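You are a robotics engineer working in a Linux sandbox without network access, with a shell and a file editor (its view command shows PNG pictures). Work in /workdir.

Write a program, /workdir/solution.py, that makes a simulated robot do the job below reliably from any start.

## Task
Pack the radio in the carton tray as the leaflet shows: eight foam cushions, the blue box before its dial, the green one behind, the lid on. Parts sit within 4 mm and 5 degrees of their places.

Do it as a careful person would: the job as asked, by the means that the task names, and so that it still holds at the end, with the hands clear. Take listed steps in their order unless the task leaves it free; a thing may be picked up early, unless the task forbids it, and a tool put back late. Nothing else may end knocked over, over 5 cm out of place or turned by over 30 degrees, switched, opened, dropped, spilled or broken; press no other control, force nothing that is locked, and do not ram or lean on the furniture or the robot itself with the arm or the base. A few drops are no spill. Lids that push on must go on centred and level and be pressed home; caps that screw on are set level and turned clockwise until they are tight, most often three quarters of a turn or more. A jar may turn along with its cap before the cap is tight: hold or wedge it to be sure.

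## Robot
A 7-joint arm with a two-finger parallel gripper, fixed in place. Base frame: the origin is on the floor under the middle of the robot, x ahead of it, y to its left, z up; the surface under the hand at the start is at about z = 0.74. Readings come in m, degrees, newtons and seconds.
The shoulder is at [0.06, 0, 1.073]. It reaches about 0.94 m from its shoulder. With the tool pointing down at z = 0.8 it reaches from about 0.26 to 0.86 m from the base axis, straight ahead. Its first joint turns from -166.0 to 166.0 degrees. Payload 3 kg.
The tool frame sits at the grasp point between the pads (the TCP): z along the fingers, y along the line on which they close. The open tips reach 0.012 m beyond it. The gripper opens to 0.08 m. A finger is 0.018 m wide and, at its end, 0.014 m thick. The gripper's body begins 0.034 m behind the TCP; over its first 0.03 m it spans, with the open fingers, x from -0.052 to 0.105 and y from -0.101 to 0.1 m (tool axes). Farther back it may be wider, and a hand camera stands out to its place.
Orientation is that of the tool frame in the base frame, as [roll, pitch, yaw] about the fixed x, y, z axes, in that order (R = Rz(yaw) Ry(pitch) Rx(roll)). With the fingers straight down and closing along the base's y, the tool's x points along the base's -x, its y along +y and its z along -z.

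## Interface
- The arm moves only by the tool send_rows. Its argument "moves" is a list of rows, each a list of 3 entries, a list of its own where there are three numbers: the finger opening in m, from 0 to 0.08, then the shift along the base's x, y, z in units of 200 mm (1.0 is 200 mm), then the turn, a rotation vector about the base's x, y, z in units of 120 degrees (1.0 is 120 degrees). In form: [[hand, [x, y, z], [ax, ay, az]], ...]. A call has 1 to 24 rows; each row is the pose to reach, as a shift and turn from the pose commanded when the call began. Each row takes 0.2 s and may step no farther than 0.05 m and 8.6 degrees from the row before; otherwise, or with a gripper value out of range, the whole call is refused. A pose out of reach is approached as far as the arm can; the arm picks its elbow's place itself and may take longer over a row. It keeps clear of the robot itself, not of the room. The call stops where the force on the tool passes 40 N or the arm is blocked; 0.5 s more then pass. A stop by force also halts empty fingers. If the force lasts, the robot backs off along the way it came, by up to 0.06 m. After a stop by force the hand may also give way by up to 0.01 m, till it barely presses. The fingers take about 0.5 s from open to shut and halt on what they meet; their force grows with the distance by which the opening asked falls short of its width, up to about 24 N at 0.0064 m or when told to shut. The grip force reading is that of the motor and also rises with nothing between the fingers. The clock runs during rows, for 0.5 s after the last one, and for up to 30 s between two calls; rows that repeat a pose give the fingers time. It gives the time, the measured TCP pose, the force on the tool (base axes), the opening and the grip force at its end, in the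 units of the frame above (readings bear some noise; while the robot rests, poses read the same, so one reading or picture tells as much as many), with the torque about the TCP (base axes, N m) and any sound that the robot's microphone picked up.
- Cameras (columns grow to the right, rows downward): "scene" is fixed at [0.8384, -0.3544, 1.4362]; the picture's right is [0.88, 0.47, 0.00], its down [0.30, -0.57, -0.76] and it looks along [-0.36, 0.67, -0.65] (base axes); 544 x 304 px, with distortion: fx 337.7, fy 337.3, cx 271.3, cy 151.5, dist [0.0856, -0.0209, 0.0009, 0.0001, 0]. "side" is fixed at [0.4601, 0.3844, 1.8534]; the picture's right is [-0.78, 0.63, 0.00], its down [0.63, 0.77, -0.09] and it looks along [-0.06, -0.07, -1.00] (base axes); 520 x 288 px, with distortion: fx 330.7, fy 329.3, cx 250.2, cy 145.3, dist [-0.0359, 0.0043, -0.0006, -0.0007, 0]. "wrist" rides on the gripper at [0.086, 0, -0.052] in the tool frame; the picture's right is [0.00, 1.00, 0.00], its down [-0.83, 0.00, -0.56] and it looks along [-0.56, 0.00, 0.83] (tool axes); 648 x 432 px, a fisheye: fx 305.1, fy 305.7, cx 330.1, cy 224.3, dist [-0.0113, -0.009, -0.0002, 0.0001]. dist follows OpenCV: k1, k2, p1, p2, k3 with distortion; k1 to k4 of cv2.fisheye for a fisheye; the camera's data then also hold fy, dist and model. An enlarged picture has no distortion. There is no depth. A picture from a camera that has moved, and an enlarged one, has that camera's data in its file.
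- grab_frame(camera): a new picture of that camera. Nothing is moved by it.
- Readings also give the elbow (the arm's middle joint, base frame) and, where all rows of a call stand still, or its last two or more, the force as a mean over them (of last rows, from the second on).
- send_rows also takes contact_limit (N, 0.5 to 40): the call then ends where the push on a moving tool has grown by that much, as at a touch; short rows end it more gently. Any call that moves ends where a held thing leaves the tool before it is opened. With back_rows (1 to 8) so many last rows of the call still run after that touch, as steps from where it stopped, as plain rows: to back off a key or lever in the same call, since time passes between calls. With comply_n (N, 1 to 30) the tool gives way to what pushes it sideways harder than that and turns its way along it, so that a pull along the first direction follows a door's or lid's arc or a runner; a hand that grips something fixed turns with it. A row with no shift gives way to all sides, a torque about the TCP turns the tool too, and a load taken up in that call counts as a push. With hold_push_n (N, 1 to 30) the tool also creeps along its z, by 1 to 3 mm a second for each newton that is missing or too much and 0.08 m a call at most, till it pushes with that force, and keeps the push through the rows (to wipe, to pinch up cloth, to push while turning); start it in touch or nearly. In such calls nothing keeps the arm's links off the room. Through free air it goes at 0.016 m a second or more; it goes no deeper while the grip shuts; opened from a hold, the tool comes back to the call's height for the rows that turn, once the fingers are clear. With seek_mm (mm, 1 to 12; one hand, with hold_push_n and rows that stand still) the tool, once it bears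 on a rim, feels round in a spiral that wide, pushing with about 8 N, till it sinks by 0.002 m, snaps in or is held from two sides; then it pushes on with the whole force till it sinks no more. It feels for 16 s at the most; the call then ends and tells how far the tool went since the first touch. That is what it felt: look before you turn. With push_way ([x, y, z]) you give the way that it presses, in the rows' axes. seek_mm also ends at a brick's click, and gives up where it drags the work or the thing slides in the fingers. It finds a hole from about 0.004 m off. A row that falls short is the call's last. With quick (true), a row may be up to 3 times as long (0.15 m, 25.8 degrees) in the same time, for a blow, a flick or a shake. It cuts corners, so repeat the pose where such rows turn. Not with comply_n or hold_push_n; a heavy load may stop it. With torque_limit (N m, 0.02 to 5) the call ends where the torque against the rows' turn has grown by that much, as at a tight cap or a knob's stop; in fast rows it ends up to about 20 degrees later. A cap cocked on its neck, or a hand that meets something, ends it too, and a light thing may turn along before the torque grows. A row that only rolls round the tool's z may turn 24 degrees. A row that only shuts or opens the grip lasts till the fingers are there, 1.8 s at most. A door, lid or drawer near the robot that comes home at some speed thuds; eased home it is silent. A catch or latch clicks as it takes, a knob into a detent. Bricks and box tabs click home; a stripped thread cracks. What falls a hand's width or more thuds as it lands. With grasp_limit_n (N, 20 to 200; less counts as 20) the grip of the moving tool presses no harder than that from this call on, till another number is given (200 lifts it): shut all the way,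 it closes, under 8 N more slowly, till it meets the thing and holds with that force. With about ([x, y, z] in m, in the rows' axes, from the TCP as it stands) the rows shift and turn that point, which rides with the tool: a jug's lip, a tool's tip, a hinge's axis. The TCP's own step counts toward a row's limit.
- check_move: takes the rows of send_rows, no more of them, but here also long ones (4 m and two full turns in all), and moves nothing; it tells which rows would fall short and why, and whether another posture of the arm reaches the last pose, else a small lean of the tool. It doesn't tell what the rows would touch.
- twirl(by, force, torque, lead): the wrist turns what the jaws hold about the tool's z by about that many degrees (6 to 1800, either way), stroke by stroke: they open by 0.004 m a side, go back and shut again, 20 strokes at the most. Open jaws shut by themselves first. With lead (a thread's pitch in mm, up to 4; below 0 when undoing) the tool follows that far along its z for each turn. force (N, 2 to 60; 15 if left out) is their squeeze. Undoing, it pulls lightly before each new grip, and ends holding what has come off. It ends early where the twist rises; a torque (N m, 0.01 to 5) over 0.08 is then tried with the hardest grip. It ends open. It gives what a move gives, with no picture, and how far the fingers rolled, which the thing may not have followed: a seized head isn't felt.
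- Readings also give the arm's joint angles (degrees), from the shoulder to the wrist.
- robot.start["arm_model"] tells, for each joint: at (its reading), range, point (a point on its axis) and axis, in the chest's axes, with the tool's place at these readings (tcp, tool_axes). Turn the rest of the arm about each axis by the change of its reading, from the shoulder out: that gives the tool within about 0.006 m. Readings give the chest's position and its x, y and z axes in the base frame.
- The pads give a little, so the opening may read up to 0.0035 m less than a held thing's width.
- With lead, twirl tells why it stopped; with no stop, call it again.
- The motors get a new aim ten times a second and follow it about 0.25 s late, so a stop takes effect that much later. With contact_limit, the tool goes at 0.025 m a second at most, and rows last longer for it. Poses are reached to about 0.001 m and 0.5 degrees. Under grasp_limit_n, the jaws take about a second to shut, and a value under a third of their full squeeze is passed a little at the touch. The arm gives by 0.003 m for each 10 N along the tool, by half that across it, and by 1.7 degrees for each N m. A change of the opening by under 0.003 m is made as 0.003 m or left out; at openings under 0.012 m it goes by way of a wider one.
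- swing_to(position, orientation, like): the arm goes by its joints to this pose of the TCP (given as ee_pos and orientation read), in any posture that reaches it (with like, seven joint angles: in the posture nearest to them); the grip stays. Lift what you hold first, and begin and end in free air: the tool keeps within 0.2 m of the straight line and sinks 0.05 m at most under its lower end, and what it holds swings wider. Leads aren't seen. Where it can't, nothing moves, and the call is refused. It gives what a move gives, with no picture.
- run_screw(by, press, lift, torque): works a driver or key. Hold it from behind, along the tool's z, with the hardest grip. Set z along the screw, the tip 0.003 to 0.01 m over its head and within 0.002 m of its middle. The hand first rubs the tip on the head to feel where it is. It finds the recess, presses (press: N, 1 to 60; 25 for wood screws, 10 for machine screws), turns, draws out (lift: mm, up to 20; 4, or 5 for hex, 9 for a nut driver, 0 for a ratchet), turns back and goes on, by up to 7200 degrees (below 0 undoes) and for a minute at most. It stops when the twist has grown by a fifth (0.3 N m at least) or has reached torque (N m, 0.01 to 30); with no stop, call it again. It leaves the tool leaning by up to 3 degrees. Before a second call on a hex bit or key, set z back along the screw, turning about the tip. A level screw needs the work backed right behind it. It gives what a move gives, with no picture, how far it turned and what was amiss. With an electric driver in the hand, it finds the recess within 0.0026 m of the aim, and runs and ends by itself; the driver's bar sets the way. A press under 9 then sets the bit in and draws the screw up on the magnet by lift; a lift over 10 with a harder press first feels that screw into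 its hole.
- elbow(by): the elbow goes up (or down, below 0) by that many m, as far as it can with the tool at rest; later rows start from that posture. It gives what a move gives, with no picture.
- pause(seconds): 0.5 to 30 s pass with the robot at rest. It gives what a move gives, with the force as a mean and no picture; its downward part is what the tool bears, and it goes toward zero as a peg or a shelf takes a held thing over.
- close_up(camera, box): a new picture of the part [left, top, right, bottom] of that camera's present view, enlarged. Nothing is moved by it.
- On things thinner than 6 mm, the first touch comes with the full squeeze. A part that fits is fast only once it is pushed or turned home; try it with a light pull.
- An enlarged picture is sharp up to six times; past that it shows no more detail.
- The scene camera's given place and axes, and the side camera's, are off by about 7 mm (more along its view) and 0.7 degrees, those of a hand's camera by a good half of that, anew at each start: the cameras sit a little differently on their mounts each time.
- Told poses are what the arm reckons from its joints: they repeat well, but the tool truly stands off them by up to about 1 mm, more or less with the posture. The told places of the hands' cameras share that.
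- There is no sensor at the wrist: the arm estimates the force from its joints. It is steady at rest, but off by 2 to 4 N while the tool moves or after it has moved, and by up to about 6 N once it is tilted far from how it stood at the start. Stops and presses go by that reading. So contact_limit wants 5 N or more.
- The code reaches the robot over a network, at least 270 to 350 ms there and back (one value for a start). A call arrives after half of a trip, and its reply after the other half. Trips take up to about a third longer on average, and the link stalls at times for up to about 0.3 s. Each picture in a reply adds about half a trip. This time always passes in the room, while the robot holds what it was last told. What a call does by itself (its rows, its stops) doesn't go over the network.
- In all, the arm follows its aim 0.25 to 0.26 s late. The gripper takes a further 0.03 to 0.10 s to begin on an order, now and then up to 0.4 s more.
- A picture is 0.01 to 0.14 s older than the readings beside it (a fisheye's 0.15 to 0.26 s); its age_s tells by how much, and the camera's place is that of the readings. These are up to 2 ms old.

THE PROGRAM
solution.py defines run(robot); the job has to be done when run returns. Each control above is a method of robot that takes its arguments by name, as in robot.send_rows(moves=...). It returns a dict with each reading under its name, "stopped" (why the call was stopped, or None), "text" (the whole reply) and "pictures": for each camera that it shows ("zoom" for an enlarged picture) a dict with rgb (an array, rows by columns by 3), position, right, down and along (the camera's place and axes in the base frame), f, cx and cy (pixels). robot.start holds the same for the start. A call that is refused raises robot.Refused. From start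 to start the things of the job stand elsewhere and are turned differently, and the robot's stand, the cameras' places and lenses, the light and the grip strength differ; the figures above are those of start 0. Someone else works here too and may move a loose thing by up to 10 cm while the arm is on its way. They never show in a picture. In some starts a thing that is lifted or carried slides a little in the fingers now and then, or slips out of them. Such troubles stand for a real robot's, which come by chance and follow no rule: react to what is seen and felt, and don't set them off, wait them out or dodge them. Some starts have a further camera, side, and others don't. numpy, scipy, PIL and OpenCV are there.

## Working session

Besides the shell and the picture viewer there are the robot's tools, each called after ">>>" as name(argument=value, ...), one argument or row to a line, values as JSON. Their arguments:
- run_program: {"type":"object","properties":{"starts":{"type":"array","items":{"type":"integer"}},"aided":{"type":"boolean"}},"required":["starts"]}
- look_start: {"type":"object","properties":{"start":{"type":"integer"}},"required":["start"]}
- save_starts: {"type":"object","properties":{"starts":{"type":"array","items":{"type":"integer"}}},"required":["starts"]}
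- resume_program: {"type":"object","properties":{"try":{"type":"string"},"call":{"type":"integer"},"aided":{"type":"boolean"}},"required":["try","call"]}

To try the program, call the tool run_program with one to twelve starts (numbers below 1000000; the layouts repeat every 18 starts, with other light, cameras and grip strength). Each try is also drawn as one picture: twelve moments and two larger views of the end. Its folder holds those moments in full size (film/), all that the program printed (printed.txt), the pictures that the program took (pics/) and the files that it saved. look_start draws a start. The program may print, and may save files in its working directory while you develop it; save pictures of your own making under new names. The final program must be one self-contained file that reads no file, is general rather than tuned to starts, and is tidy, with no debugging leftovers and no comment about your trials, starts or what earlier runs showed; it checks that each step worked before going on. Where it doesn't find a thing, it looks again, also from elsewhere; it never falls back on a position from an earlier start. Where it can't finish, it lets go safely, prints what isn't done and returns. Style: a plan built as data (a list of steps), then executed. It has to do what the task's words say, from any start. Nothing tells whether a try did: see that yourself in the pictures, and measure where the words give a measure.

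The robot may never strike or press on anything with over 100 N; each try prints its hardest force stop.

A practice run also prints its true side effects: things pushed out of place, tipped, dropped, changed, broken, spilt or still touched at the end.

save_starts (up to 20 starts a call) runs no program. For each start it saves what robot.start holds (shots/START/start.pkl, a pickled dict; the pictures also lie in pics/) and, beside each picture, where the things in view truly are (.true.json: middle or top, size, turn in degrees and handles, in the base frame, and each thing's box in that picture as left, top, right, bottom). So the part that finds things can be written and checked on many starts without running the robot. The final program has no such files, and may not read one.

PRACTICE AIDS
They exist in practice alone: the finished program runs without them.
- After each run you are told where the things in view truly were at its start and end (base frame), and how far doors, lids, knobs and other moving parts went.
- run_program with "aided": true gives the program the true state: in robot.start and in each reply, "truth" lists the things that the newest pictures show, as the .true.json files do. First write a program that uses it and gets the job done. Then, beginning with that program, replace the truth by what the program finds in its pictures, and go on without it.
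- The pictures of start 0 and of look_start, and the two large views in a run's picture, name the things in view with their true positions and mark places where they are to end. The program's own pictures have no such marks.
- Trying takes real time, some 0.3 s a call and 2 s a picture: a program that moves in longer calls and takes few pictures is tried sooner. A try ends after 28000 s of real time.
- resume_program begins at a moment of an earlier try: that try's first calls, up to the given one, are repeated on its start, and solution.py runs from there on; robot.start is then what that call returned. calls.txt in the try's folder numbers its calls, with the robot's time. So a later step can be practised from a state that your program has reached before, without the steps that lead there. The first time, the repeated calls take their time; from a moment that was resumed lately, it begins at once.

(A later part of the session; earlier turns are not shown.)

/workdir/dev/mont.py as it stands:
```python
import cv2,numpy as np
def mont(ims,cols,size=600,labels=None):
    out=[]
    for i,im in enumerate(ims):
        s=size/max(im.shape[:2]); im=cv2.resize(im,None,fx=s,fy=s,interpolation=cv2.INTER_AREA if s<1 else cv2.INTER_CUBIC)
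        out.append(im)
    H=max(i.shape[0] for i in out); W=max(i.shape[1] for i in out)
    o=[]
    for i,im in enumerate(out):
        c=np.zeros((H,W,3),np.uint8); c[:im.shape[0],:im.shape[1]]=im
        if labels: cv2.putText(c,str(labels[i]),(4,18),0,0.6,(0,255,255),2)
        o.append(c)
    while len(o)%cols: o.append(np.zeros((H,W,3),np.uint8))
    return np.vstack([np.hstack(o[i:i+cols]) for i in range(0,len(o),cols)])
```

```bash
cd /workdir && cat src/40_arm.py src/50_scene.py
```

```text
# ---------------------------------------------------------------- the arm

SHOULDER = np.array([0.06, 0.0, 1.073])
FINGERS_DOWN = np.diag([-1.0, 1.0, -1.0, 1.0])
WIDE_OPEN = 0.08


def tool_at(position, heading, pitch=0.0):
    """Fingers down, the camera looking along the heading; a pitch above zero lifts the camera's side."""
    return upright(*position, heading) @ FINGERS_DOWN @ pose(turn=(0, pitch, 0))


def bearing(position):
    return np.arctan2(position[1] - SHOULDER[1], position[0] - SHOULDER[0])


def around(azimuth, radius, height):
    return np.array([SHOULDER[0] + radius * np.cos(azimuth), SHOULDER[1] + radius * np.sin(azimuth), height])


def wrist_turn(tool):
    """How far the last joint stands from the middle of its range."""
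    return wrap(yaw_of(tool @ FINGERS_DOWN) - bearing(tool[:3, 3]) - 45 * DEG)


def reachable(tool):
    """Whether the arm gets there with a bent elbow and room left in the last joint."""
    flange = tool[:3, 3] - 0.207 * tool[:3, 2] - SHOULDER
    along = flange @ tool[:3, 2]
    stretch = np.hypot(along, norm(flange - along * tool[:3, 2]) - 0.088)
    return 0.24 < stretch < 0.705 and abs(wrist_turn(tool)) < 135 * DEG


def waypoints(start, goal, step):
    """Poses on an arc round the robot to the goal, turning the way round that the last joint allows."""
    ends = []
    for tool in (start, goal):
        azimuth = bearing(tool[:3, 3])
        heading = wrist_turn(tool) + azimuth + 45 * DEG
        lean = turn_of(tool @ inv(tool_at((0, 0, 0), heading)))
        ends.append(np.r_[azimuth, norm(tool[:2, 3] - SHOULDER[:2]), tool[2, 3], heading, lean])
    change = ends[1] - ends[0]
    length = norm(change[:3] * (max(ends[0][1], ends[1][1]), 1, 1))
    count = int(max(length / step, (abs(change[3]) + norm(change[4:])) / (8 * DEG))) + 1
    return [pose(around(*at[:3]), at[4:]) @ tool_at((0, 0, 0), at[3]) for at in np.linspace(*ends, count + 1)[1:]]


class Arm:
    """Moves the tool to poses in the base frame.

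    Rows count from the commanded pose, so that pose (aim) is kept here and checked against the readings.
    """

    def __init__(self, robot):
        self.robot = robot
        self.read(robot.start)
        self.aim = self.tool.copy()
        self.agreed = 1
        self.opening = WIDE_OPEN

    def read(self, reply):
        turn = Rotation.from_euler("xyz", reply["orientation"], degrees=True).as_rotvec()
        self.tool = pose(reply["ee_pos"], turn)
        self.width = reply["gripper_width"]
        self.force = np.array(reply["contact_force"])
        self.elbow = np.array(reply["elbow"])
        self.stopped = reply["stopped"]

    def send(self, poses, openings=None, **options):
        openings = [self.opening] * len(poses) if openings is None else openings
        rows = [[float(opening), ((to[:3, 3] - self.aim[:3, 3]) / 0.2).tolist(),
                 (turn_of(to @ inv(self.aim)) / (120 * DEG)).tolist()] for to, opening in zip(poses, openings)]
        self.opening = openings[-1]
        self.read(self.robot.send_rows(moves=rows, **options))
        self.aim = poses[-1].copy()
        if self.stopped or norm(self.tool[:3, 3] - self.aim[:3, 3]) > 6 * MM:
            self.aim, self.agreed = self.tool.copy(), 0
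            return False
        return True

    def move(self, *goals, step=0.04, touch=None, free=True):
        """Goes through the goals, and ends early at a push of touch newtons. Tells whether it arrived."""
        poses = [self.aim]
        for goal in goals:
            poses += waypoints(poses[-1], goal, step) + [goal]
        options = {"contact_limit": touch} if touch else {}
        for first in range(1, len(poses), 20):
            if not self.send(poses[first:first + 20], **options):
                return False
            sideways = (self.elbow - SHOULDER) @ (around(bearing(self.aim[:3, 3]) + 90 * DEG, 1, 0) - around(0, 0, 0))
            if abs(sideways) > 0.12 and not touch:
                self.read(self.robot.elbow(by=0.2))
        if free:
            self.agreed += 1
            share = max(1 / self.agreed, 0.1)
            shift = share * (self.tool[:3, 3] - self.aim[:3, 3])
            self.aim[:3, :3] = pose(turn=share * turn_of(self.tool @ inv(self.aim)))[:3, :3] @ self.aim[:3, :3]
            self.aim[:3, 3] += shift
        return True

    def swing(self, goal):
        """Goes to a pose in free air by the joints, which also sets the elbow upright. Tells whether it arrived."""
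        angles = Rotation.from_matrix(goal[:3, :3]).as_euler("xyz", degrees=True).tolist()
        posture = [float(bearing(goal[:3, 3]) / DEG), 15, 0, 95, 0, 80, 0]
        try:
            self.read(self.robot.swing_to(position=goal[:3, 3].tolist(), orientation=angles, like=posture))
        except self.robot.Refused:
            return False
        self.aim, self.agreed = self.tool.copy(), 0
        return not self.stopped

    def set_fingers(self, opening):
        self.send([self.aim], [opening])


# ---------------------------------------------------------------- the scene

ROUGHLY = freedom((6, 6, 3), (0.2, 0.2, 4))
NEARBY = freedom((8, 8, 4), (1.5, 1.5, 5))
LEVEL = freedom((3, 3, 0.4), (0.15, 0.15, 1.5))
CLOSELY = freedom((1.2, 1.2, 0.4), (0.15, 0.15, 0.8))
STAYED = freedom((0.15, 1.2, 0.15), (1, 0.1, 1))
SLID = freedom((3, 1.2, 4), (1, 3, 1))
# Heights in millimetres over the table at which parts stand: on the table, on a board, in a rack or in the pack.
RESTS = {TRAY: [0], LOW_CAP: [0, 3.7, 9], HIGH_CAP: [0, 3.7, 9, 73.7], RADIO: [0, 9, 21.7],
         BLUE_BOX: [3.7, 11], GREEN_BOX: [3.7, 11], LID: [0, 9, 106.4]}
GOOD_SCORE = 0.55
LOOKOUT_HEIGHT = 1.11
# Rounds of places to look from, as degrees round the robot and metres from it.
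LOOKOUTS = ([(80, 0.64), (65, 0.48), (45, 0.6), (25, 0.48), (10, 0.66), (-10, 0.55)],
            [(100, 0.55), (75, 0.5), (55, 0.7), (35, 0.42), (25, 0.7), (0, 0.45), (-20, 0.68), (-45, 0.55)],
            [(130, 0.55), (90, 0.7), (55, 0.45), (40, 0.72), (10, 0.55), (-5, 0.72), (-70, 0.55), (-105, 0.55)])


def hand_points(opening):
    """Points on the outside of the hand's lower parts, in the tool's frame."""
    blocks = hand_blocks(opening)
    points = [edges_of(blocks[:4], 3 * MM).points]
    for low, high in blocks[4:]:
        points.append(np.mgrid[low[0]:high[0]:9j, low[1]:high[1]:17j, low[2]:high[2]:3j].reshape(3, -1).T)
    return np.concatenate(points)


def overlap(first, second):
    """Whether two parts on the table would stand in one another."""
    return any(touches(apply(one.pose, one.shape.skin) - (0, 0, 1e-3) - (0, 0, 0.1), [other], -MM, 0)
               for one, other in ((first, second), (second, first)))


class Scene:
    """Knows where the parts are (loose, held or in the pack, which begins with the tray) and moves among them."""

    def __init__(self, robot, shapes):
        self.robot = robot
        self.arm = Arm(robot)
        self.mount = inv(self.arm.tool) @ told_pose(robot.start["pictures"]["wrist"])
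        self.skew = np.eye(4)
        self.shapes = shapes
        self.loose, self.pack, self.racks = [], [], []
        self.held = self.grip = self.grip_width = None
        self.surveys = 0

    def standing(self, *but):
        return [part for part in self.loose + self.pack if part not in but]

    def is_clear(self, tools, opening, aside, above):
        """Whether the hand, with what it holds, keeps these margins from the parts and the table at all poses."""
        points = hand_points(opening)
        if self.held:
            points = np.vstack([points, apply(inv(self.grip), self.held.shape.edges.points)])
        points = np.concatenate([apply(tool, points) for tool in tools])
        return points[:, 2].min() > TABLE_Z + 10 * MM + above and not touches(points, self.standing() + self.racks, aside, above)

    def travel(self, goal):
        """Goes up, across and down to the goal, no higher than the parts on the way call for."""
        start = self.arm.aim
        for height in np.arange(min(start[2, 3], goal[2, 3]), 1.2, 0.01):
            ends = [raised(end, max(height - end[2, 3], 0)) for end in (start, goal)]
            if self.is_clear(waypoints(*ends, 0.02), self.arm.opening, 15 * MM, 12 * MM):
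                break
        return self.arm.move(*ends, goal, free=not self.held)

    def look(self):
        view = View(self.robot.grab_frame(camera="wrist")["pictures"]["wrist"], self.arm.width, self.mount, self.skew)
        if self.held:
            self.held.pose = view.tool @ inv(self.grip)
        return view

    def look_at(self, target, distance, headings, pitches=(0, -10, -20, -30)):
        """A view of the target from the first of the headings and pitches that the arm can take."""
        in_view = apply(self.mount, distance * np.array([0, -np.sin(8 * DEG), np.cos(8 * DEG)]))
        for pitch, heading in itertools.product(pitches, headings):
            tool = tool_at(target - apply(tool_at((0, 0, 0), heading, pitch * DEG), in_view), heading, pitch * DEG)
            if reachable(tool) and self.is_clear([tool], self.arm.opening, 15 * MM, 20 * MM) and self.travel(tool):
                return self.look()
        return None

    def missing(self):
        """The shapes of the parts that aren't known to be anywhere; cushions may stand in for each other."""
        left = list(self.shapes)
        for part in self.standing():
            left.remove(next(shape for shape in (part.shape, *CAPS) if shape in left))
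        return left

    def discover(self, views):
        """Adds the missing parts that the views show, the most evident ones first."""
        missing = self.missing()
        wanted = {shape: None for shape in missing + list(CAPS) * any(shape in CAPS for shape in missing)}
        fits = []
        for view, shape in itertools.product(views, wanted):
            for place in spot(view, shape, 8 if shape in CAPS else 3):
                if not any(overlap(Part(shape, place), part) for part in self.standing()):
                    fits.append(recognise(view, Part(shape, place), self.standing(), ROUGHLY))
        for found in sorted(fits, key=evidence, reverse=True):
            part, = found.parts
            lacking = any(guise.shape in self.missing() for guise in guises(part))
            if found.score > 0.5 and lacking and not any(overlap(part, other) for other in self.standing()):
                self.loose.append(part)

    def survey(self):
        """Looks over the table for the missing parts, each time from other places."""
        lookouts = LOOKOUTS[self.surveys % len(LOOKOUTS)]
        self.surveys += 1
        tools = [tool_at(around(azimuth * DEG, radius, LOOKOUT_HEIGHT), azimuth * DEG, 12 * DEG)
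                 for azimuth, radius in lookouts]
        if norm(tools[-1] - self.arm.aim) < norm(tools[0] - self.arm.aim):
            tools.reverse()
        self.arm.move(raised(self.arm.aim, LOOKOUT_HEIGHT - self.arm.aim[2, 3]))
        self.discover([self.look() for tool in tools if self.arm.swing(tool)])

    def inspect(self, part):
        """Looks closely at a loose part, across a corner, and notes what and where it is, or that it is gone."""
        corners = yaw_of(part.pose) + np.arange(45, 360, 90) * DEG
        headings = sorted(corners, key=lambda heading: abs(wrap(heading - bearing(part.middle))))
        view = self.look_at(part.middle, 0.12 + norm(part.shape.size), headings, (-10, -20, -30))
        self.loose.remove(part)
        found = view and recognise(view, part, self.standing(), NEARBY)
        if found and found.score > GOOD_SCORE:
            part, = found.parts
            rest = min(TABLE_Z + np.multiply(RESTS[part.shape], MM), key=lambda height: abs(height - part.pose[2, 3]))
            level = fit(view, [Part(part.shape, levelled(part.pose, rest))], self.standing(), LEVEL)
            found = level if level.score > found.score - 0.1 else found
            self.loose += found.parts
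            return found.parts[0]
        self.search_round(part.middle)
        return None

    def search_round(self, place):
        """Looks from above for the missing parts near a place where one was last known to be."""
        target = (*place[:2], TABLE_Z + 0.03)
        for turn in (0, 60, -60):
            view = self.look_at(target, 0.36, bearing(place) + (turn + np.array([0, 30, -30])) * DEG)
            self.discover([view] if view else [])
            if not self.missing():
                return

    def locate(self, shape, near=SHOULDER):
        """The loose part of that shape that is nearest to a place, freshly seen."""
        surveys = self.surveys
        for _ in range(12):
            known = sorted((part for part in self.loose if part.shape is shape), key=lambda part: norm(part.middle - near))
            if known:
                part = self.inspect(known[0])
                if part and part.shape is shape:
                    return part
            elif self.surveys < surveys + len(LOOKOUTS):
                self.survey()
        raise Trouble(f"no {shape.name} is to be seen")

    def begin(self):
        """Finds the tray, and by it how the camera sits on the hand."""
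        while self.missing() and self.surveys < len(LOOKOUTS):
            self.survey()
        for _ in range(3):
            tray = self.locate(TRAY)
            stations = ((-70, 0.3, 0), (-10, 0.22, -12), (45, 0.33, 15), (105, 0.22, 0), (165, 0.3, 0), (45, 0.24, -20))
            views = [self.look_at(tray.middle, distance, [bearing(tray.middle) + turn * DEG], [pitch])
                     for turn, distance, pitch in stations]
            skew = calibrate([view for view in views if view], tray)
            if skew is not None:
                self.skew = skew
                tray = self.locate(TRAY)
                tray.pose = levelled(tray.pose, TABLE_Z)
                self.loose.remove(tray)
                self.pack = [tray]
                return
        raise Trouble("the views of the tray don't agree")

    def squashed(self, view):
        """The held part as it looks: a soft one shrinks as a whole along the line on which the fingers close."""
        share = min((self.arm.width + 0.6 * MM) / self.grip_width, 1) if self.held.shape in CAPS + BOXES else 1
        return Part(self.held.shape, view.tool @ np.diag([1, share, 1, 1]) @ inv(self.grip))

    def see_held(self, view):
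        """Updates the grip from the view; the part counts as having slid only if that fits clearly better."""
        stretch = 0.6 * MM / self.arm.width if self.held.shape in CAPS + BOXES else 1e-5
        stayed, slid = (fit(view, [self.squashed(view)], self.standing(), np.r_[spread[:6], stretch], view.tool)
                        for spread in (STAYED, SLID))
        found = slid if slid.score > stayed.score + 0.03 else stayed
        if found.score > GOOD_SCORE:
            self.grip = self.grip @ inv(pose(found.change[:3], found.change[3:6]))
            self.held.pose = view.tool @ inv(self.grip)
        return found.score > GOOD_SCORE

    def see_pack(self, view):
        """Updates the pack's place from the view and tells whether it was seen."""
        middle = raised(self.pack[0].pose, np.mean([part.middle[2] for part in self.pack]) - TABLE_Z)
        others = self.loose + ([self.squashed(view)] if self.held else [])
        found = fit(view, self.pack, others, LEVEL, middle)
        if found.score < GOOD_SCORE or found.count < 50:
            return False
        for part in self.pack:
            part.pose = motion(middle, found.change * (1, 1, 0, 0, 0, 1, 0)) @ part.pose
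        return True
```

```bash
cd /workdir && cat src/60_steps.py; cat dev/hook.py
```

```text
# ---------------------------------------------------------------- picking and placing

# In millimetres and degrees in the part's frame: where the fingertips go and their heading, the width that they
# meet and their opening beside it. A cushion is lowered aside of its seat and then slid home against its walls.
Hold = namedtuple("Hold", "tips heading width opening aside", defaults=[(0, 0)])
HOLDS = {
    LOW_CAP: [Hold((10, -19, 38), 0, 18, 32, (3.5, 0)), Hold((-19, 10, 38), 90, 18, 32, (0, 3.5))],
    HIGH_CAP: [Hold((2, 0, 41), 0, 56, 68, (-3.5, -8.5)), Hold((0, 2, 41), 90, 56, 68, (-8.5, -3.5))],
    RADIO: [Hold((0, 0, 93), 0, 16, 34)],
    BLUE_BOX: [Hold((0, 0, 109), 0, 15, 27), Hold((0, 0, 112), 0, 15, 27)],
    GREEN_BOX: [Hold((0, 0, 109), 0, 15, 27), Hold((0, 0, 112), 0, 15, 27)],
    LID: [Hold((0, 0, 31), 0, 16.5, 36)],
}
HOVER = 0.05

Seat = namedtuple("Seat", "shape base place stops")
Choice = namedtuple("Choice", "hold grip turn")


def grip_pose(hold, flip, pitch):
    """The tool's pose in the part's frame, with the fingertips' lowest edge where the hold has it."""
    heading = (hold.heading + flip) * DEG
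    rise = 12 * MM * np.cos(pitch) + 9 * MM * abs(np.sin(pitch))
    return tool_at(np.multiply(hold.tips, MM) + (0, 0, rise), heading, pitch)


class Packer:
    def __init__(self, robot, shapes):
        self.scene = Scene(robot, shapes)
        self.arm = self.scene.arm
        self.seated = {}

    def seat_pose(self, seat, turn=0, offset=(0, 0, 0)):
        base = next(part for part in self.scene.pack if part.shape is seat.base)
        x, y, z, yaw = seat.place
        return (base.pose @ upright(x * MM, y * MM, z * MM, yaw * DEG) @ pose(np.multiply(offset, MM))
                @ upright(0, 0, 0, turn * DEG))

    def choose(self, seat, place):
        """The most upright grip with which the hand can both take the part from its place and seat it."""
        options = []
        turns = (0,) if seat.shape in CAPS else (0, 180)
        for hold, flip, pitch, turn in itertools.product(HOLDS[seat.shape], (0, 180), range(-35, 36, 5), turns):
            grip = grip_pose(hold, flip, pitch * DEG)
            ends = [place @ grip, self.seat_pose(seat, turn) @ grip]
            cost = abs(pitch) + 10 * hold.tips[2] + sum(abs(wrist_turn(end) + 30 * DEG) for end in ends) / DEG / 40
            options.append((cost, ends, Choice(hold, grip, turn)))
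        for _, ends, choice in sorted(options, key=lambda option: option[0]):
            if all(reachable(raised(end, height)) for end in ends for height in (0, 0.14)):
                if self.scene.is_clear(ends, choice.hold.opening * MM, 1.5 * MM, 0.5 * MM):
                    return choice
        return None

    def drag_closer(self, part):
        """Presses the shut fingertips on a flat part that is too far off and draws it towards the robot."""
        scene, arm = self.scene, self.arm
        obstacles = scene.standing(part) + scene.racks
        options = []
        for slant, distance in itertools.product(np.arange(-45, 46, 15) * DEG, np.arange(0.03, 0.101, 0.01)):
            way = apply(upright(0, 0, 0, bearing(part.middle) + slant), (-1, 0, 0))
            outline = apply(part.pose, part.shape.edges.points)
            if not any(touches(outline + share * distance * way, obstacles, 6 * MM, 0) for share in (0.5, 1)):
                options.append((distance * np.cos(slant), distance, way))
        for _, distance, way in sorted(options, key=lambda option: -option[0]):
            inset = min((part.shape.size[:2] / 2 - 15 * MM) / (abs(way @ part.pose[:3, :2]) + 1e-6))
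            spot_on_top = apply(part.pose, (0, 0, part.shape.size[2])) + inset * way
            for pitch in np.arange(0, -26, -5) * DEG:
                rise = 12 * MM * np.cos(pitch) - 9 * MM * np.sin(pitch)
                touch = tool_at(spot_on_top + (0, 0, rise), bearing(spot_on_top), pitch)
                if reachable(raised(touch, 0.03)) and reachable(touch) and scene.is_clear([raised(touch, 3 * MM)], 0, MM, 0):
                    arm.opening = 0
                    scene.travel(raised(touch, 0.02))
                    if not arm.move(raised(touch, -8 * MM), touch=6):
                        pressed = raised(arm.aim, -2 * MM)
                        arm.move(pressed, pose(distance * way) @ pressed, step=0.008, free=False)
                        part.pose = pose(distance * way) @ part.pose
                    arm.opening = WIDE_OPEN / 2
                    arm.move(raised(arm.aim, 0.03))
                    return
        raise Trouble(f"the {part.shape.name} is out of reach")

    def pick(self, part, choice):
        scene, arm = self.scene, self.arm
        arm.opening = choice.hold.opening * MM
        if not scene.travel(raised(part.pose @ choice.grip, HOVER)):
            return False
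        found = fit(scene.look(), [part], scene.standing(part), CLOSELY)
        if found.score < GOOD_SCORE:
            return False
        part.pose = found.parts[0].pose
        grasp = levelled(part.pose, part.pose[2, 3]) @ choice.grip
        if arm.move(raised(grasp, 0.025)) and arm.move(grasp, touch=8):
            arm.set_fingers(0)
            if 0.35 < arm.width / MM / choice.hold.width < 1.2:
                scene.loose.remove(part)
                scene.held, scene.grip, scene.grip_width = part, inv(part.pose) @ arm.tool, choice.hold.width * MM
                if part.shape in BOXES:
                    scene.racks.append(Part(RACK, raised(part.pose, -2 * MM)))
                arm.move(raised(arm.aim, 0.035), step=0.012, free=False)
                return True
        arm.set_fingers(choice.hold.opening * MM)
        arm.move(raised(arm.aim, HOVER))
        return False

    def observe(self):
        """Looks at the held part and at the pack; tells whether the part is still in the fingers."""
        scene = self.scene
        if self.arm.width < 4 * MM:
            return False
        view = scene.look()
        scene.see_held(view)
        if scene.held.shape is not LID:
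            scene.see_pack(view)
        return True

    def lower(self, seat, choice):
        """Takes the held part down to its seat, looking at each stop; tells whether it got there."""
        scene, arm = self.scene, self.arm

        def tool_for(height):
            return self.seat_pose(seat, choice.turn, (*choice.hold.aside, height)) @ scene.grip

        scene.travel(tool_for(seat.stops[0]))
        for _ in range(3):
            for height, next_height in zip(seat.stops, seat.stops[1:]):
                if not self.observe():
                    return False
                arm.move(tool_for(height), free=False)
                if not arm.move(tool_for(next_height), touch=6, free=False):
                    break
            if arm.width < 4 * MM:
                return False
            if arm.tool[2, 3] < tool_for(4.5)[2, 3]:
                return True
            arm.move(raised(arm.aim, tool_for(seat.stops[0])[2, 3] - arm.aim[2, 3]), step=0.02, free=False)
        return False

    def settle(self, seat, choice):
        """Slides a cushion home. One that hangs over the radio is kept against it while the foam swells."""
        scene, arm = self.scene, self.arm

        def tool_for(along, across):
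            offset = (across, along, 0) if choice.hold.heading else (along, across, 0)
            tool = self.seat_pose(seat, 0, offset) @ scene.grip
            return raised(tool, arm.aim[2, 3] - tool[2, 3])

        if seat.shape is LOW_CAP:
            arm.move(tool_for(-2, -2), step=0.002, free=False)
            return
        widths = np.linspace(arm.width / MM, 48, 7)
        arm.move(tool_for(-0.5, -10 * (1 - widths[0] / 56)), step=0.001, free=False)
        arm.send(np.repeat([tool_for(-0.5, -10 * (1 - width / 56)) for width in widths[1:]], 4, axis=0),
                 np.repeat(widths[1:] * MM, 4))
        arm.move(tool_for(2.5, -1.4), step=0.001, free=False)
        arm.send([arm.aim] * 12, np.repeat([52, 56, 62], 4) * MM)
        arm.move(tool_for(2.5, 3.8), tool_for(2.5, 0), step=0.001, free=False)

    def let_go(self, opening):
        scene, arm = self.scene, self.arm
        arm.set_fingers(opening)
        part, scene.held = scene.held, None
        part.pose = arm.tool @ inv(scene.grip)
        scene.loose.append(part)
        arm.move(raised(arm.aim, HOVER), step=0.02)
        return part

    def views_of(self, part):
        """The view from where the hand is, then views from outside the pack towards its middle."""
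        yield self.scene.look()
        inward = np.arctan2(*(self.scene.pack[0].middle - part.middle)[1::-1])
        for turns in ((25, -25, 50, -50), (-35, 35, 0, 70, -70)):
            view = self.scene.look_at(part.middle, 0.24, inward + np.multiply(turns, DEG))
            if view:
                yield view

    def is_seated(self, part, seat, turn):
        """Whether the part is seen to stand level on its seat."""
        scene = self.scene
        for view in self.views_of(part):
            if part.shape is LID or scene.see_pack(view):
                goal = self.seat_pose(seat, turn)
                found = fit(view, [Part(part.shape, levelled(part.pose, goal[2, 3]))], scene.standing(part), LEVEL)
                error = inv(goal) @ found.parts[0].pose
                if found.score > 0.65 and norm(error[:2, 3]) < 3 * MM and abs(yaw_of(error)) < 3.5 * DEG:
                    part.pose = levelled(found.parts[0].pose, goal[2, 3])
                    return True
        return False

    def find_tray(self):
        self.scene.begin()

    def find_dial(self):
        """Turns the radio's frame so that its dial, the long side that isn't red, faces along -y."""
        scene = self.scene
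        radio = next(part for part in scene.pack if part.shape is RADIO)
        panel = np.mgrid[-65:65:27j, -55.5:-55.5:1j, 45:80:8j].reshape(3, -1).T * MM
        sides = sorted((radio.pose @ upright(0, 0, 0, turn) for turn in (0, np.pi)),
                       key=lambda side: norm(apply(side, panel[0]) + apply(side, panel[-1]) - 2 * SHOULDER))
        for distance, side in itertools.product((0.27, 0.22, 0.33), sides):
            points = apply(side, panel)
            headings = yaw_of(side) + np.array([90, 70, 110, 50, 130]) * DEG
            view = scene.look_at(points.mean(axis=0), distance, headings, (-10, 0))
            if view and scene.see_pack(view):
                red_share = np.mean(hue_of(sample(view.rgb, view.project(points)))[:, 0] > 0.22)
                if not 0.08 < red_share < 0.3:
                    radio.pose = side @ upright(0, 0, 0, np.pi * (red_share > 0.08))
                    return
        raise Trouble("the radio's dial can't be told from its back")

    def review(self):
        """Looks over the pack from above, fills each seat that has lost its part, and measures where the lid goes."""
        scene = self.scene
        radio = next(part for part in scene.pack if part.shape is RADIO)
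        tops = {seat: part for seat, part in self.seated.items() if seat.shape is HIGH_CAP}
        headings = yaw_of(radio.pose) + np.arange(4) * 90 * DEG
        views = [scene.look_at(apply(radio.pose, (0, 0, 0.108)), 0.19, [heading], [12]) for heading in headings]
        frames = []
        for view in filter(None, views):
            ideal = [radio] + [Part(HIGH_CAP, self.seat_pose(seat)) for seat in tops]
            others = scene.standing(radio, *tops.values())
            found = fit(view, ideal, others, LEVEL, raised(radio.pose, 0.1))
            frames.append(found.parts[0].pose)
            for part in found.parts[1:]:
                fit(view, [part], others + [other for other in found.parts if other is not part], CLOSELY)
        radio.pose = levelled(np.mean(frames, axis=0), radio.pose[2, 3])
        for seat, part in tops.items():
            part.pose = self.seat_pose(seat)

    def put_back(self, place, opening):
        scene, arm = self.scene, self.arm
        scene.travel(raised(place @ scene.grip, HOVER))
        arm.move(raised(place @ scene.grip, -MM), touch=7, free=False)
        self.let_go(opening)

    def pack(self, seat):
        scene = self.scene
        for _ in range(8):
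            part = scene.locate(seat.shape, self.seat_pose(seat)[:3, 3])
            choice = self.choose(seat, part.pose)
            if not choice:
                if seat.shape is not LID:
                    raise Trouble(f"the {part.shape.name} can't be gripped where it is")
                self.drag_closer(part)
                continue
            origin = part.pose
            if not self.pick(part, choice):
                continue
            lowered = self.lower(seat, choice)
            if self.arm.width < 4 * MM:
                scene.held = None
                self.arm.opening = WIDE_OPEN / 2
                scene.search_round(self.arm.tool[:3, 3])
                continue
            if not lowered:
                self.put_back(origin, choice.hold.opening * MM)
                continue
            if seat.shape in CAPS:
                self.settle(seat, choice)
            self.let_go(choice.hold.opening * MM)
            if self.is_seated(part, seat, choice.turn):
                scene.loose.remove(part)
                scene.pack.append(part)
                self.seated[seat] = part
                return
        raise Trouble(f"the {seat.shape.name} could not be packed")


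# ---------------------------------------------------------------- the plan

Step = namedtuple("Step", "name action arguments", defaults=[()])
CORNERS = [(-1, -1, 0), (1, -1, 90), (1, 1, 180), (-1, 1, 270)]
PLAN = [
    Step("find the tray", Packer.find_tray),
    *[Step(f"low cushion {number}", Packer.pack, [Seat(LOW_CAP, TRAY, (71.3 * x, 46.3 * y, 3.7, yaw), (37, -1.5))])
      for number, (x, y, yaw) in enumerate(CORNERS, 1)],
    Step("radio", Packer.pack, [Seat(RADIO, TRAY, (0, 0, 21.7, 0), (46, -1.5))]),
    Step("find the dial", Packer.find_dial),
    Step("blue box", Packer.pack, [Seat(BLUE_BOX, RADIO, (0, -64.5, -18, 0), (116, 36, -1.5))]),
    Step("green box", Packer.pack, [Seat(GREEN_BOX, RADIO, (0, 64.5, -18, 180), (116, 36, -1.5))]),
    *[Step(f"high cushion {number}", Packer.pack, [Seat(HIGH_CAP, RADIO, (70.1 * x, 45.1 * y, 52, yaw), (46, 1.5))])
      for number, (x, y, yaw) in enumerate(CORNERS, 1)],
    Step("check the pack", Packer.review),
    Step("lid", Packer.pack, [Seat(LID, RADIO, (0, 0, 84.7, 0), (42, -4))]),
]


def run(robot):
    packer = Packer(robot, [TRAY] + [seat.shape for step in PLAN for seat in step.arguments])
    for number, step in enumerate(PLAN):
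        try:
            step.action(packer, *step.arguments)
        except Trouble as trouble:
            print(f"Stopped because {trouble}. Not done:", ", ".join(step.name for step in PLAN[number:]))
            return


# ======== development hooks
import time as _time, pickle as _pickle, traceback as _tb, sys as _sys
np.set_printoptions(precision=1, suppress=True, linewidth=200)
_LOG = open('log.txt', 'w'); _S = {'n': 0, 'truth': [], 'calls': 0, 't': 0, 'views': []}
def _log(*a):
    print(f"[{_S['calls']} {_S['t']:.0f}s]", *a, file=_LOG, flush=True)
_KIND = {'shallow carton tray': 'tray', 'red table radio': 'radio', 'blue lead box': 'blue box', 'green aerial box': 'green box', 'carton lid with a handle': 'lid', 'foam cushion cap': 'cushion'}
def _short(sh): return {LOW_CAP: 'low', HIGH_CAP: 'high'}.get(sh, sh.name)
def _d(a, b):
    e = inv(b) @ a
    return f"{e[:3, 3] / MM}{turn_of(e) / DEG}"
def _vs(part):
    L = [x for x in _S['truth'] if _KIND.get(x['name']) and part.shape.name.startswith(_KIND[x['name']])]
    if not L: return ''
    if _S.get('scene') and _S['scene'].held and abs(np.linalg.det(part.pose) - 1) > 1e-3: return ''
    c = apply(part.pose, (0, 0, part.shape.blocks[:, 1, 2].max() / 2))
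    x = min(L, key=lambda x: norm(c - x['centre']))
    return f"vs {(c - x['centre']) / MM} yaw {wrap(yaw_of(part.pose) - x['yaw'] * DEG, np.pi / 2) / DEG:.1f} tilt {lean_of(part.pose) / DEG:.1f}/{x['tilt']}"
class _Robot:
    def __init__(self, robot):
        self._r = robot; self.start = robot.start; self.Refused = robot.Refused
    def __getattr__(self, name):
        def call(**k):
            r = getattr(self._r, name)(**k); _S['calls'] += 1; _S['t'] = r.get('t', _S['t'])
            if name == 'elbow' or (name == 'send_rows' and abs(r['joint angles'][2]) > 70): _log(name, 'JOINTS', r['joint angles'], r['elbow'])
            if 'out of reach' in r['text'] and name == 'send_rows': _log('SHORT', r['ee_pos'], [l for l in r['text'].split('\n') if 'out of reach' in l])
            if name == 'grab_frame':
                for x in r.get('truth') or []:
                    if 'cap' in x['name']: continue
                    was = _S.setdefault('was', {}).get(x['name']); _S['was'][x['name']] = x['centre']; sc = _S.get('scene')
                    if was and norm(np.subtract(was, x['centre'])) > 0.008 and not (sc and sc.held and sc.held.shape.name == _KIND.get(x['name'])) and 'tray' in x['name'] + str(x['foot_top_z'][0] < 0.753 and x['name'][:4] not in ('blue', 'gree') and 'tray'): _log('MOVED', x['name'], was, x['centre'], x['tilt'])
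                _S['truth'] = r.get('truth') or []; _S['pic'] = r['pictures']['wrist']
            elif r.get('stopped') or 'heard' in r['text'] or 'ound' in r['text']:
                _log(name, 'STOP', (r.get('stopped') or '').split(';')[0].replace('the force on the tool changed by as much as was asked','touch').replace('stopped in ',''), np.array(r['ee_pos']) * 1000, 'F', r['contact_force'], 'T', r['torque'], 'w', r['gripper_width'], [l for l in r['text'].split('\n') if 'ound' in l or 'heard' in l])
            return r
        return call
_view_init = View.__init__
def _vi(self, picture, opening, mount, skew):
    _view_init(self, picture, opening, mount, skew); _S['n'] += 1; self.n = _S['n']
    self.rec = dict(n=self.n, call=_S['calls'], pic={k: v for k, v in picture.items() if k != 'rgb'}, png=cv2.imencode('.png', picture['rgb'])[1], opening=opening, mount=mount, skew=skew, truth=_S['truth'], fits=[])
    _S['views'].append(self.rec)
View.__init__ = _vi
_fit = fit
def fit(view, parts, others, spread, frame=None):
    f = _fit(view, parts, others, spread, frame); who = _sys._getframe(1).f_code.co_name
    who = {'<genexpr>': 'see_held'}.get(who, who)
    if who not in ('recognise', '<listcomp>', 'calibrate'): _note(view, who, parts, others, spread, frame, f)
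    return f
_recognise = recognise
def recognise(view, part, others, spread):
    f = _recognise(view, part, others, spread); who = _sys._getframe(1).f_code.co_name
    if who != 'discover': _note(view, who, [part], others, spread, None, f)
    return f
def _note(view, who, parts, others, spread, frame, f):
    pk = lambda P: [(p.shape.name, p.pose.copy()) for p in P]
    view.rec['fits'].append(dict(who=who, parts=pk(parts), others=pk(others), spread=spread, frame=frame, found=pk(f.parts), score=f.score))
    _log(f"  v{view.n} {who} {_short(f.parts[0].shape)}x{len(parts)} {f.score:.2f}/{f.count} moved {_d(f.parts[0].pose, parts[0].pose) if frame is None else str(f.change[:3] / MM) + str(f.change[3:6] / DEG) + f"{f.change[6] * 100:.0f}"} {_vs(f.parts[0])}")
def _wrapm(cls, name, after):
    if not hasattr(cls, name): return
    old = getattr(cls, name)
    def new(self, *a, **k):
        r = old(self, *a, **k); after(self, r, *a); return r
    setattr(cls, name, new)
_wrapm(Scene, 'discover', lambda s, r, *a: _log('discover', [(_short(p.shape), (p.pose[:2, 3] * 1000).round().astype(int).tolist()) for p in s.loose], 'missing', [_short(x) for x in s.missing()]))
_wrapm(Scene, 'begin', lambda s, r: _log('skew', s.skew[:3, 3] / MM, turn_of(s.skew) / DEG))
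_wrapm(Arm, 'set_fingers', lambda s, r, o: _log(f'fingers {o * 1000:.0f} -> {s.width * 1000:.1f} F {s.force}'))
_wrapm(Packer, 'choose', lambda s, r, seat, place: _log('CHOOSE', _short(seat.shape), seat.place, r and (r.hold.heading, f"head {wrist_turn(place @ r.grip) / DEG:.0f} pitch {np.arcsin(r.grip[2, 0]) / DEG:.0f}")))
_wrapm(Packer, 'is_seated', lambda s, r, part, seat, turn: _log('SEATED', _short(seat.shape), r, _d(part.pose, s.seat_pose(seat, turn))))
_wrapm(Packer, 'lower', lambda s, r, seat, c: _log('lower', r, _d(s.arm.tool @ inv(s.scene.grip), s.seat_pose(seat, c.turn)), s.arm.force))
_wrapm(Packer, 'drag_closer', lambda s, r, p: _log('DRAGGED', p.pose[:3, 3] * 1000, s.arm.force))
def _near(s, r, place):
    _log('NEAR', (place * 1000).round(), [(x['name'][:9], (np.array(x['centre']) * 1000).round().tolist(), x['tilt']) for x in _S['truth'] if norm(np.array(x['centre'][:2]) - place[:2]) < 0.12])
_wrapm(Scene, 'search_round', _near)
_wrapm(Scene, 'look', lambda s, r: _S.update(scene=s))
import os as _os, json as _json
_SH = {x.name: x for x in list(globals().values()) if isinstance(x, Shape)}
def _save(packer, number):
    sc = packer.scene; pk = lambda P: [(p.shape.name, p.pose.copy()) for p in P]
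    _pickle.dump(dict(call=_S['calls'], mount=sc.mount, skew=sc.skew, loose=pk(sc.loose), pack=pk(sc.pack), racks=pk(sc.racks), arm={k: v for k, v in vars(sc.arm).items() if k != 'robot'}, number=number, seated=[(n, sc.pack.index(packer.seated[st.arguments[0]])) for n, st in enumerate(PLAN) if st.arguments and st.arguments[0] in packer.seated]), open(f'state{number}.pkl', 'wb'))
    _log('STEP', number, PLAN_NAMES[number])
PLAN_NAMES = [step.name for step in PLAN]
def _wrap_step(number, step):
    def action(packer, *a):
        st = _S.get('resume')
        if st and number < st['number']: return
        if st and number == st['number']:
            sc = packer.scene; up = lambda L: [Part(_SH[n], p) for n, p in L]
            sc.mount, sc.skew, sc.loose, sc.pack, sc.racks = st['mount'], st['skew'], up(st['loose']), up(st['pack']), up(st['racks']); vars(sc.arm).update(st['arm']); packer.seated = {PLAN[n].arguments[0]: sc.pack[i] for n, i in st['seated']}
        _save(packer, number); _S['packer'] = packer
        if number == _S.get('until'): raise Trouble('dev stop')
        return _S.get('override', {}).get(number, step.action)(packer, *a)
    return step._replace(action=action)
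PLAN = [_wrap_step(n, step) for n, step in enumerate(PLAN)]
_run = run
def run(robot):
    t = _time.time()
    try:
        r = _Robot(robot)
        if robot.start['t'] > 1:
            _S['resume'] = _pickle.load(open(RESUME, 'rb')); r.start = dict(robot.start, **r.grab_frame(camera='wrist'))
        _run(r)
    except Exception: _tb.print_exc(file=_LOG); print(_tb.format_exc()[-600:])
    _log('END real', round(_time.time() - t), 'cpu', round(_time.process_time()))
    _pickle.dump(_S['views'], open('views.pkl', 'wb'))
```

View /workdir/start0/pics/000_scene.png

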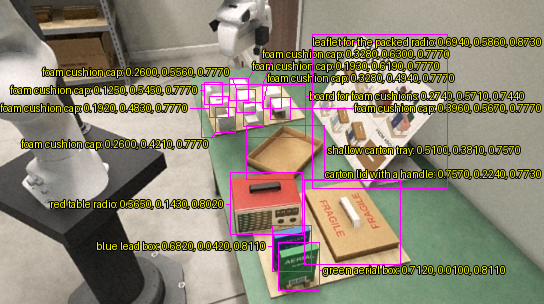

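```bash
cd /workdir && ls runs | tr '\n' ' '; echo; cat dev/odd.sh; cat dev/show.py dev/rel.py dev/lib.py; nproc; free -g
```

```text
002_start0 003_start0 004_start0 005_start0 006_start0 008_start0 008_start15 008_start19 008_start2 008_start22 008_start7 009_start0 010_start0 011_start0 012_start0 013_start0 013_start7 014_start0 014_start7 015_start0 015_start7 016_start0 016_start7 017_start7 018_start0 018_start7 019_start0 020_start0 021_start1 021_start3 021_start4 021_start5 021_start6 021_start8 022_start10 022_start11 022_start12 022_start13 022_start14 022_start16 022_start17 022_start20 022_start21 022_start23 022_start24 022_start9 023_start24 
#!/bin/bash
# odd.sh RUN : unusual events
for d in runs/$1*; do echo "== $d"; grep -E "left the tool|MOVED|JOINTS|NEAR|SEATED.*False|lower False|SHORT|Traceback|Error|DRAGGED|CHOOSE.*None|END|thud" $d/log.txt | cut -c1-${2:-200} | head -${3:-25}; python3 - $d/log.txt ${4:-2.6} <<'P'
import sys,re
for l in open(sys.argv[1]):
    m=re.search(r' (see_held|see_pack|pick|is_seated|review) .*?(\d\.\d\d)/(\d+) moved \[([^\]]*)\]\[([^\]]*)\]',l)
    if m:
        t=[abs(float(x)) for x in m[4].split()]; r=[abs(float(x)) for x in m[5].split()]
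        if float(m[2])<0.62 or max(t)>float(sys.argv[2]) or max(r)>2.5: print('   ?',l.strip()[:150])
P
done
from lib import *
# show.py run [cols] n[:fitindex|:b (before)|:r raw] ...
R=views(sys.argv[1]); ims=[]; A=sys.argv[2:]
for a in A:
    n,_,m=a.partition(':'); r=R[int(n)]; v=mkview(r); parts=[]; oth=[]
    if m!='r':
        for f in r['fits']:
            ps=P(f['parts'] if m=='b' else f['found'])
            parts=[q for q in parts if all(norm(q.middle-p.middle)>0.012 or q.shape is not p.shape for p in ps)]+ps
            oth=P(f['others'])
        oth=[q for q in oth if all(norm(q.middle-p.middle)>0.03 or q.shape is not p.shape for p in parts)]
    ims.append(draw(v,parts,1,parts+oth))
cv2.imwrite('v/a.png',mont(ims,min(3,len(ims)),648,A))
from lib import *
# rel.py run n ... : true things relative to the tray
R=views(sys.argv[1]); known={}
for a in sys.argv[2:]:
    n=int(a); tray=None
    for k in range(n,0,-1):
        t=[x for x in R[k]['truth'] if 'tray' in x['name']]
        if t: tray=t[0]; break
    T=upright(*tray['centre'][:2],0,tray['yaw']*DEG)
    print('view',n,'tray from',k,tray['centre'],tray['yaw'])
    for x in R[n]['truth']:
        c=apply(inv(T),x['centre'])/MM
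        if norm(c[:2])<150 and 'tray' not in x['name'] and 'board' not in x['name']:
            print('   ',x['name'][:14].ljust(14),c.round(1),'yaw',round(wrap((x['yaw']-tray['yaw'])*DEG,np.pi/2)/DEG,1),'tilt',x['tilt'],'size',x['size'])
import sys,pickle,time,glob,json
sys.path.insert(0,'/workdir/dev')
from mont import mont
exec(''.join(open(f).read() for f in sorted(glob.glob('/workdir/src/*.py'))))
np.set_printoptions(precision=2,suppress=True,linewidth=170)
KIND={'shallow carton tray':TRAY,'red table radio':RADIO,'blue lead box':BLUE_BOX,'green aerial box':GREEN_BOX,'carton lid with a handle':LID}
def true_parts(T):
    out=[]
    for x in T:
        if x['name']=='foam cushion cap':
            if x['tilt']<45: sh,yaw=LOW_CAP,x['yaw']
            else: sh,yaw=HIGH_CAP,x['yaw']+HIGH_OFF
        elif x['name'] in KIND: sh,yaw=KIND[x['name']],x['yaw']
        else: continue
        out.append(Part(sh,upright(x['centre'][0],x['centre'][1],x['foot_top_z'][0],yaw*DEG)))
    return out
HIGH_OFF=45
def draw(view,parts,scale=2,others=None,hand=False):
    im=cv2.resize(view.rgb.clip(0,255).astype(np.uint8)[...,::-1],None,fx=scale,fy=scale,interpolation=cv2.INTER_CUBIC)
    for p in parts:
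        s=view.sight([p],[q for q in (others or parts) if q is not p])
        if not len(s.points): continue
        a=view.agreement(s)
        for u,v in zip(s.pixels,a): cv2.circle(im,tuple(((u+0.5)*scale-0.5).round().astype(int).tolist()),1 if scale<2 else 2,(0,255,0) if v>0.4 else (0,0,255),-1)
    if hand:
        e=edges_of(view.hand,0.002)
        for u in view.project(apply(view.tool,e.points)): cv2.circle(im,tuple(((u+0.5)*scale-0.5).round().astype(int).tolist()),1,(255,255,0),-1)
    return im
def load(s):
    d=pickle.load(open(f'/workdir/runs/008_start{s}/set.pkl','rb'))
    st=d['start']; tool=pose(st['ee_pos'],Rotation.from_euler('xyz',st['orientation'],degrees=True).as_rotvec())
    return d,inv(tool)@told_pose(d['startcam'])
def diff(a,b,period=2*np.pi):
    return np.r_[(a[:3,3]-b[:3,3])/MM,wrap(yaw_of(a)-yaw_of(b),period)/DEG,lean_of(a)/DEG]
def truth(s):
    t={}
    for c in ('scene','wrist','side'):
        try: L=json.load(open(f'/workdir/shots/{s}/pics/000_{c}.true.json'))['things']
        except FileNotFoundError: continue
        for x in L: t[(x['name'],tuple(x['centre']))]=x
    return list(t.values())
SH={s.name:s for s in list(globals().values()) if isinstance(s,Shape)}
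def views(run):
    run=glob.glob(f'/workdir/runs/{run}*')[0] if not run.startswith('/') else run
    return {r['n']:r for r in pickle.load(open(run+'/views.pkl','rb'))}
def mkview(r): return View(dict(r['pic'],rgb=cv2.imdecode(r['png'],1)),r['opening'],r['mount'],r['skew'])
def P(l): return [Part(SH[n],p.copy()) for n,p in l]
2
               total        used        free      shared  buff/cache   available
Mem:               3           0           3           0           0           3
Swap:              0           0           0
```

```bash
cd /workdir && grep -E "left the tool|NEAR" runs/*/log.txt | cut -c1-330 | head -40; tail -12 runs/022_start16/log.txt | cut -c1-200; python dev/rel.py 022_start16 $(grep -oE " v[0-9]+" runs/022_start16/log.txt | tail -1 | tr -d ' v')
```

```text
runs/011_start0/log.txt:[57 138s] send_rows STOP stopped in row 3: the held thing left the tool; the commanded pose is now the measured one [267.6 442.1 826.7] F [0.9, 1.1, 0.0] w 0.0092 []
runs/011_start0/log.txt:[100 206s] send_rows STOP stopped in row 1: the held thing left the tool; the commanded pose is now the measured one [182.8 467.2 798.4] F [0.1, 1.7, 0.2] w 0.0506 []
runs/011_start0/log.txt:[149 293s] send_rows STOP stopped in row 1: the held thing left the tool; the commanded pose is now the measured one [263.2 554.2 802.1] F [-0.9, 0.4, 0.6] w 0.0628 []
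runs/011_start0/log.txt:[169 324s] send_rows STOP stopped in row 1: the held thing left the tool; the commanded pose is now the measured one [264.5 555.1 802.1] F [-0.9, 1.7, 4.5] w 0.0495 []
runs/012_start0/log.txt:[86 168s] send_rows STOP stopped in row 1: the held thing left the tool; the commanded pose is now the measured one [264.1 553.8 801.6] F [0.1, 0.2, 2.9] w 0.0499 []
runs/012_start0/log.txt:[91 176s] send_rows STOP stopped in row 1: the held thing left the tool; the commanded pose is now the measured one [264.1 553.8 801.8] F [0.4, 0.7, 1.7] w 0.0483 []
runs/012_start0/log.txt:[96 182s] send_rows STOP stopped in row 1: the held thing left the tool; the commanded pose is now the measured one [264.1 553.8 802.3] F [0.4, 0.5, 1.7] w 0.0439 []
runs/012_start0/log.txt:[101 189s] send_rows STOP stopped in row 1: the held thing left the tool; the commanded pose is now the measured one [264.2 553.9 802.7] F [0.1, 1.0, 1.5] w 0.0386 []
runs/018_start0/log.txt:[88 205s] send_rows STOP row 6: the held thing left the tool [233.3 480.5 841.2] F [-0.4, 1.9, -0.9] T [0.02, 0.02, 0.09] w 0.0 []
runs/018_start7/log.txt:[167 351s] send_rows STOP row 14: the held thing left the tool [ 674.8  293.2 1008.4] F [0.7, 0.5, -2.3] T [-0.05, 0.08, 0.03] w 0.0 ['heard: thud']
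runs/018_start7/log.txt:[199 422s] send_rows STOP row 2: the held thing left the tool [580.7 452.  875.1] F [-0.6, 1.5, 1.1] T [-0.37, 0.06, 0.16] w 0.0 []
runs/022_start13/log.txt:[39 106s] send_rows STOP row 12: the held thing left the tool [442.8 433.3 841.1] F [-0.1, -0.7, 0.7] T [-0.09, -0.01, 0.2] w 0.0 []
runs/022_start13/log.txt:[41 109s] NEAR [443. 433. 841.] [('shallow c', [537.0, 369.0, 757.0], 0), ('foam cush', [415.0, 419.0, 768.0], 0)]
runs/022_start13/log.txt:[197 398s] send_rows STOP row 9: the held thing left the tool [703.1 133.5 987.4] F [0.3, -0.1, 0.8] T [-0.1, 0.14, 0.1] w 0.0 []
runs/022_start13/log.txt:[203 412s] NEAR [703. 134. 987.] [('green aer', [617.0, 58.0, 756.0], 90), ('carton li', [769.0, 191.0, 773.0], 0), ('board for', [722.0, 132.0, 755.0], 0)]
runs/022_start16/log.txt:[140 284s] send_rows STOP row 1: the held thing left the tool [665.9 452.  876.1] F [-0.2, -1.7, 2.9] T [-0.01, -0.11, 0.12] w 0.0 []
runs/022_start16/log.txt:[142 288s] NEAR [666. 452. 876.] [('shallow c', [625.0, 405.0, 757.0], 0), ('foam cush', [605.0, 486.0, 772.0], 0), ('foam cush', [709.0, 390.0, 772.0], 0), ('red table', [625.0, 404.0, 815.0], 0), ('blue lead', [665.0, 452.0, 804.0], 0)]
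runs/022_start17/log.txt:[94 203s] NEAR [106. 691. 777.] [('foam cush', [161.0, 634.0, 777.0], 0), ('foam cush', [186.0, 752.0, 777.0], 90)]
runs/022_start17/log.txt:[183 380s] send_rows STOP row 5: the held thing left the tool [445.9 452.6 868.9] F [-0.9, 1.0, 0.6] T [-0.19, -0.17, -0.03] w 0.0484 []
runs/022_start24/log.txt:[205 430s] NEAR [228. 624. 777.] [('foam cush', [318.0, 614.0, 777.0], 90), ('foam cush', [168.0, 694.0, 777.0], 90), ('board for', [244.0, 637.0, 744.0], 0)]
runs/022_start9/log.txt:[166 348s] NEAR [558. 567. 777.] [('foam cush', [487.0, 623.0, 777.0], 90), ('foam cush', [509.0, 531.0, 777.0], 90)]
[176 352s]   v53 see_pack trayx7 0.78/228 moved [ 0.1 -0.1  0.1][0.1 0.1 0.1]0 vs [-0.7 -1.  -0.1] yaw -0.5 tilt 0.1/0
[178 357s] send_rows STOP row 2: touch [578.9 355.8 869.9] F [-1.2, -3.0, 1.1] T [0.15, -0.11, -0.02] w 0.0119 []
[178 357s] lower True [-0.2  0.   0.4][-0.1  0.1 -0.1] [-1.2 -3.   1.1]
[179 358s] fingers 27 -> 27.0 F [-1.6 -3.   0.7]
[181 360s]   v54 see_pack trayx7 0.79/247 moved [-0.2 -0.  -0.2][ 0.1  0.1 -0.1]0 vs [-0.5 -1.2 -0.4] yaw -0.5 tilt 0.2/0
[181 360s]   v54 is_seated green boxx1 0.73/70 moved [ 0.6 -0.3  0.2][-0.  -0.   0.1] vs [ 1.2 -0.6 -0.1] yaw -0.4 tilt 0.0/0
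[181 360s] SEATED green box True [ 0.5 -0.2  0. ][0.  0.  0.1]
[181 360s] STEP 9 high cushion 1
[183 364s]   v55 inspect highx1 0.75/169 moved [-2.1 -3.4 -0. ][-0.3  0.4 -1.2] vs [-0.4 -0.2 -0.5] yaw -33.4 tilt 0.7/90
[183 364s]   v55 inspect highx1 0.74/170 moved [ 0.4  0.4 -0.2][-0.1  0.1  0. ] vs [-0.4 -0.5 -0.2] yaw -33.4 tilt 0.1/90
[183 364s] CHOOSE high (-70.1, -45.1, 52, 0) None
[183 364s] END real 603 cpu 61
view 55 tray from 55 [0.625, 0.405, 0.757] -43.0
    foam cushion c [ 70.6 -46.3 772. ] yaw 0.0 tilt 0 size [0.056, 0.056, 0.056]
    foam cushion c [-70.3 -46.4 772. ] yaw 0.0 tilt 0 size [0.056, 0.056, 0.056]
    foam cushion c [-70.6  44.9 772. ] yaw 0.0 tilt 0 size [0.056, 0.056, 0.056]
    foam cushion c [ 70.9  45.6 772. ] yaw 0.0 tilt 0 size [0.056, 0.056, 0.056]
    red table radi [  0.7  -0.7 815. ] yaw 0.0 tilt 0 size [0.16, 0.11, 0.106]
    blue lead box  [ -1.4  61.6 804. ] yaw 1.0 tilt 0 size [0.076, 0.015, 0.12]
    green aerial b [ -1.6 -67.2 804. ] yaw 0.0 tilt 0 size [0.076, 0.015, 0.12]
```

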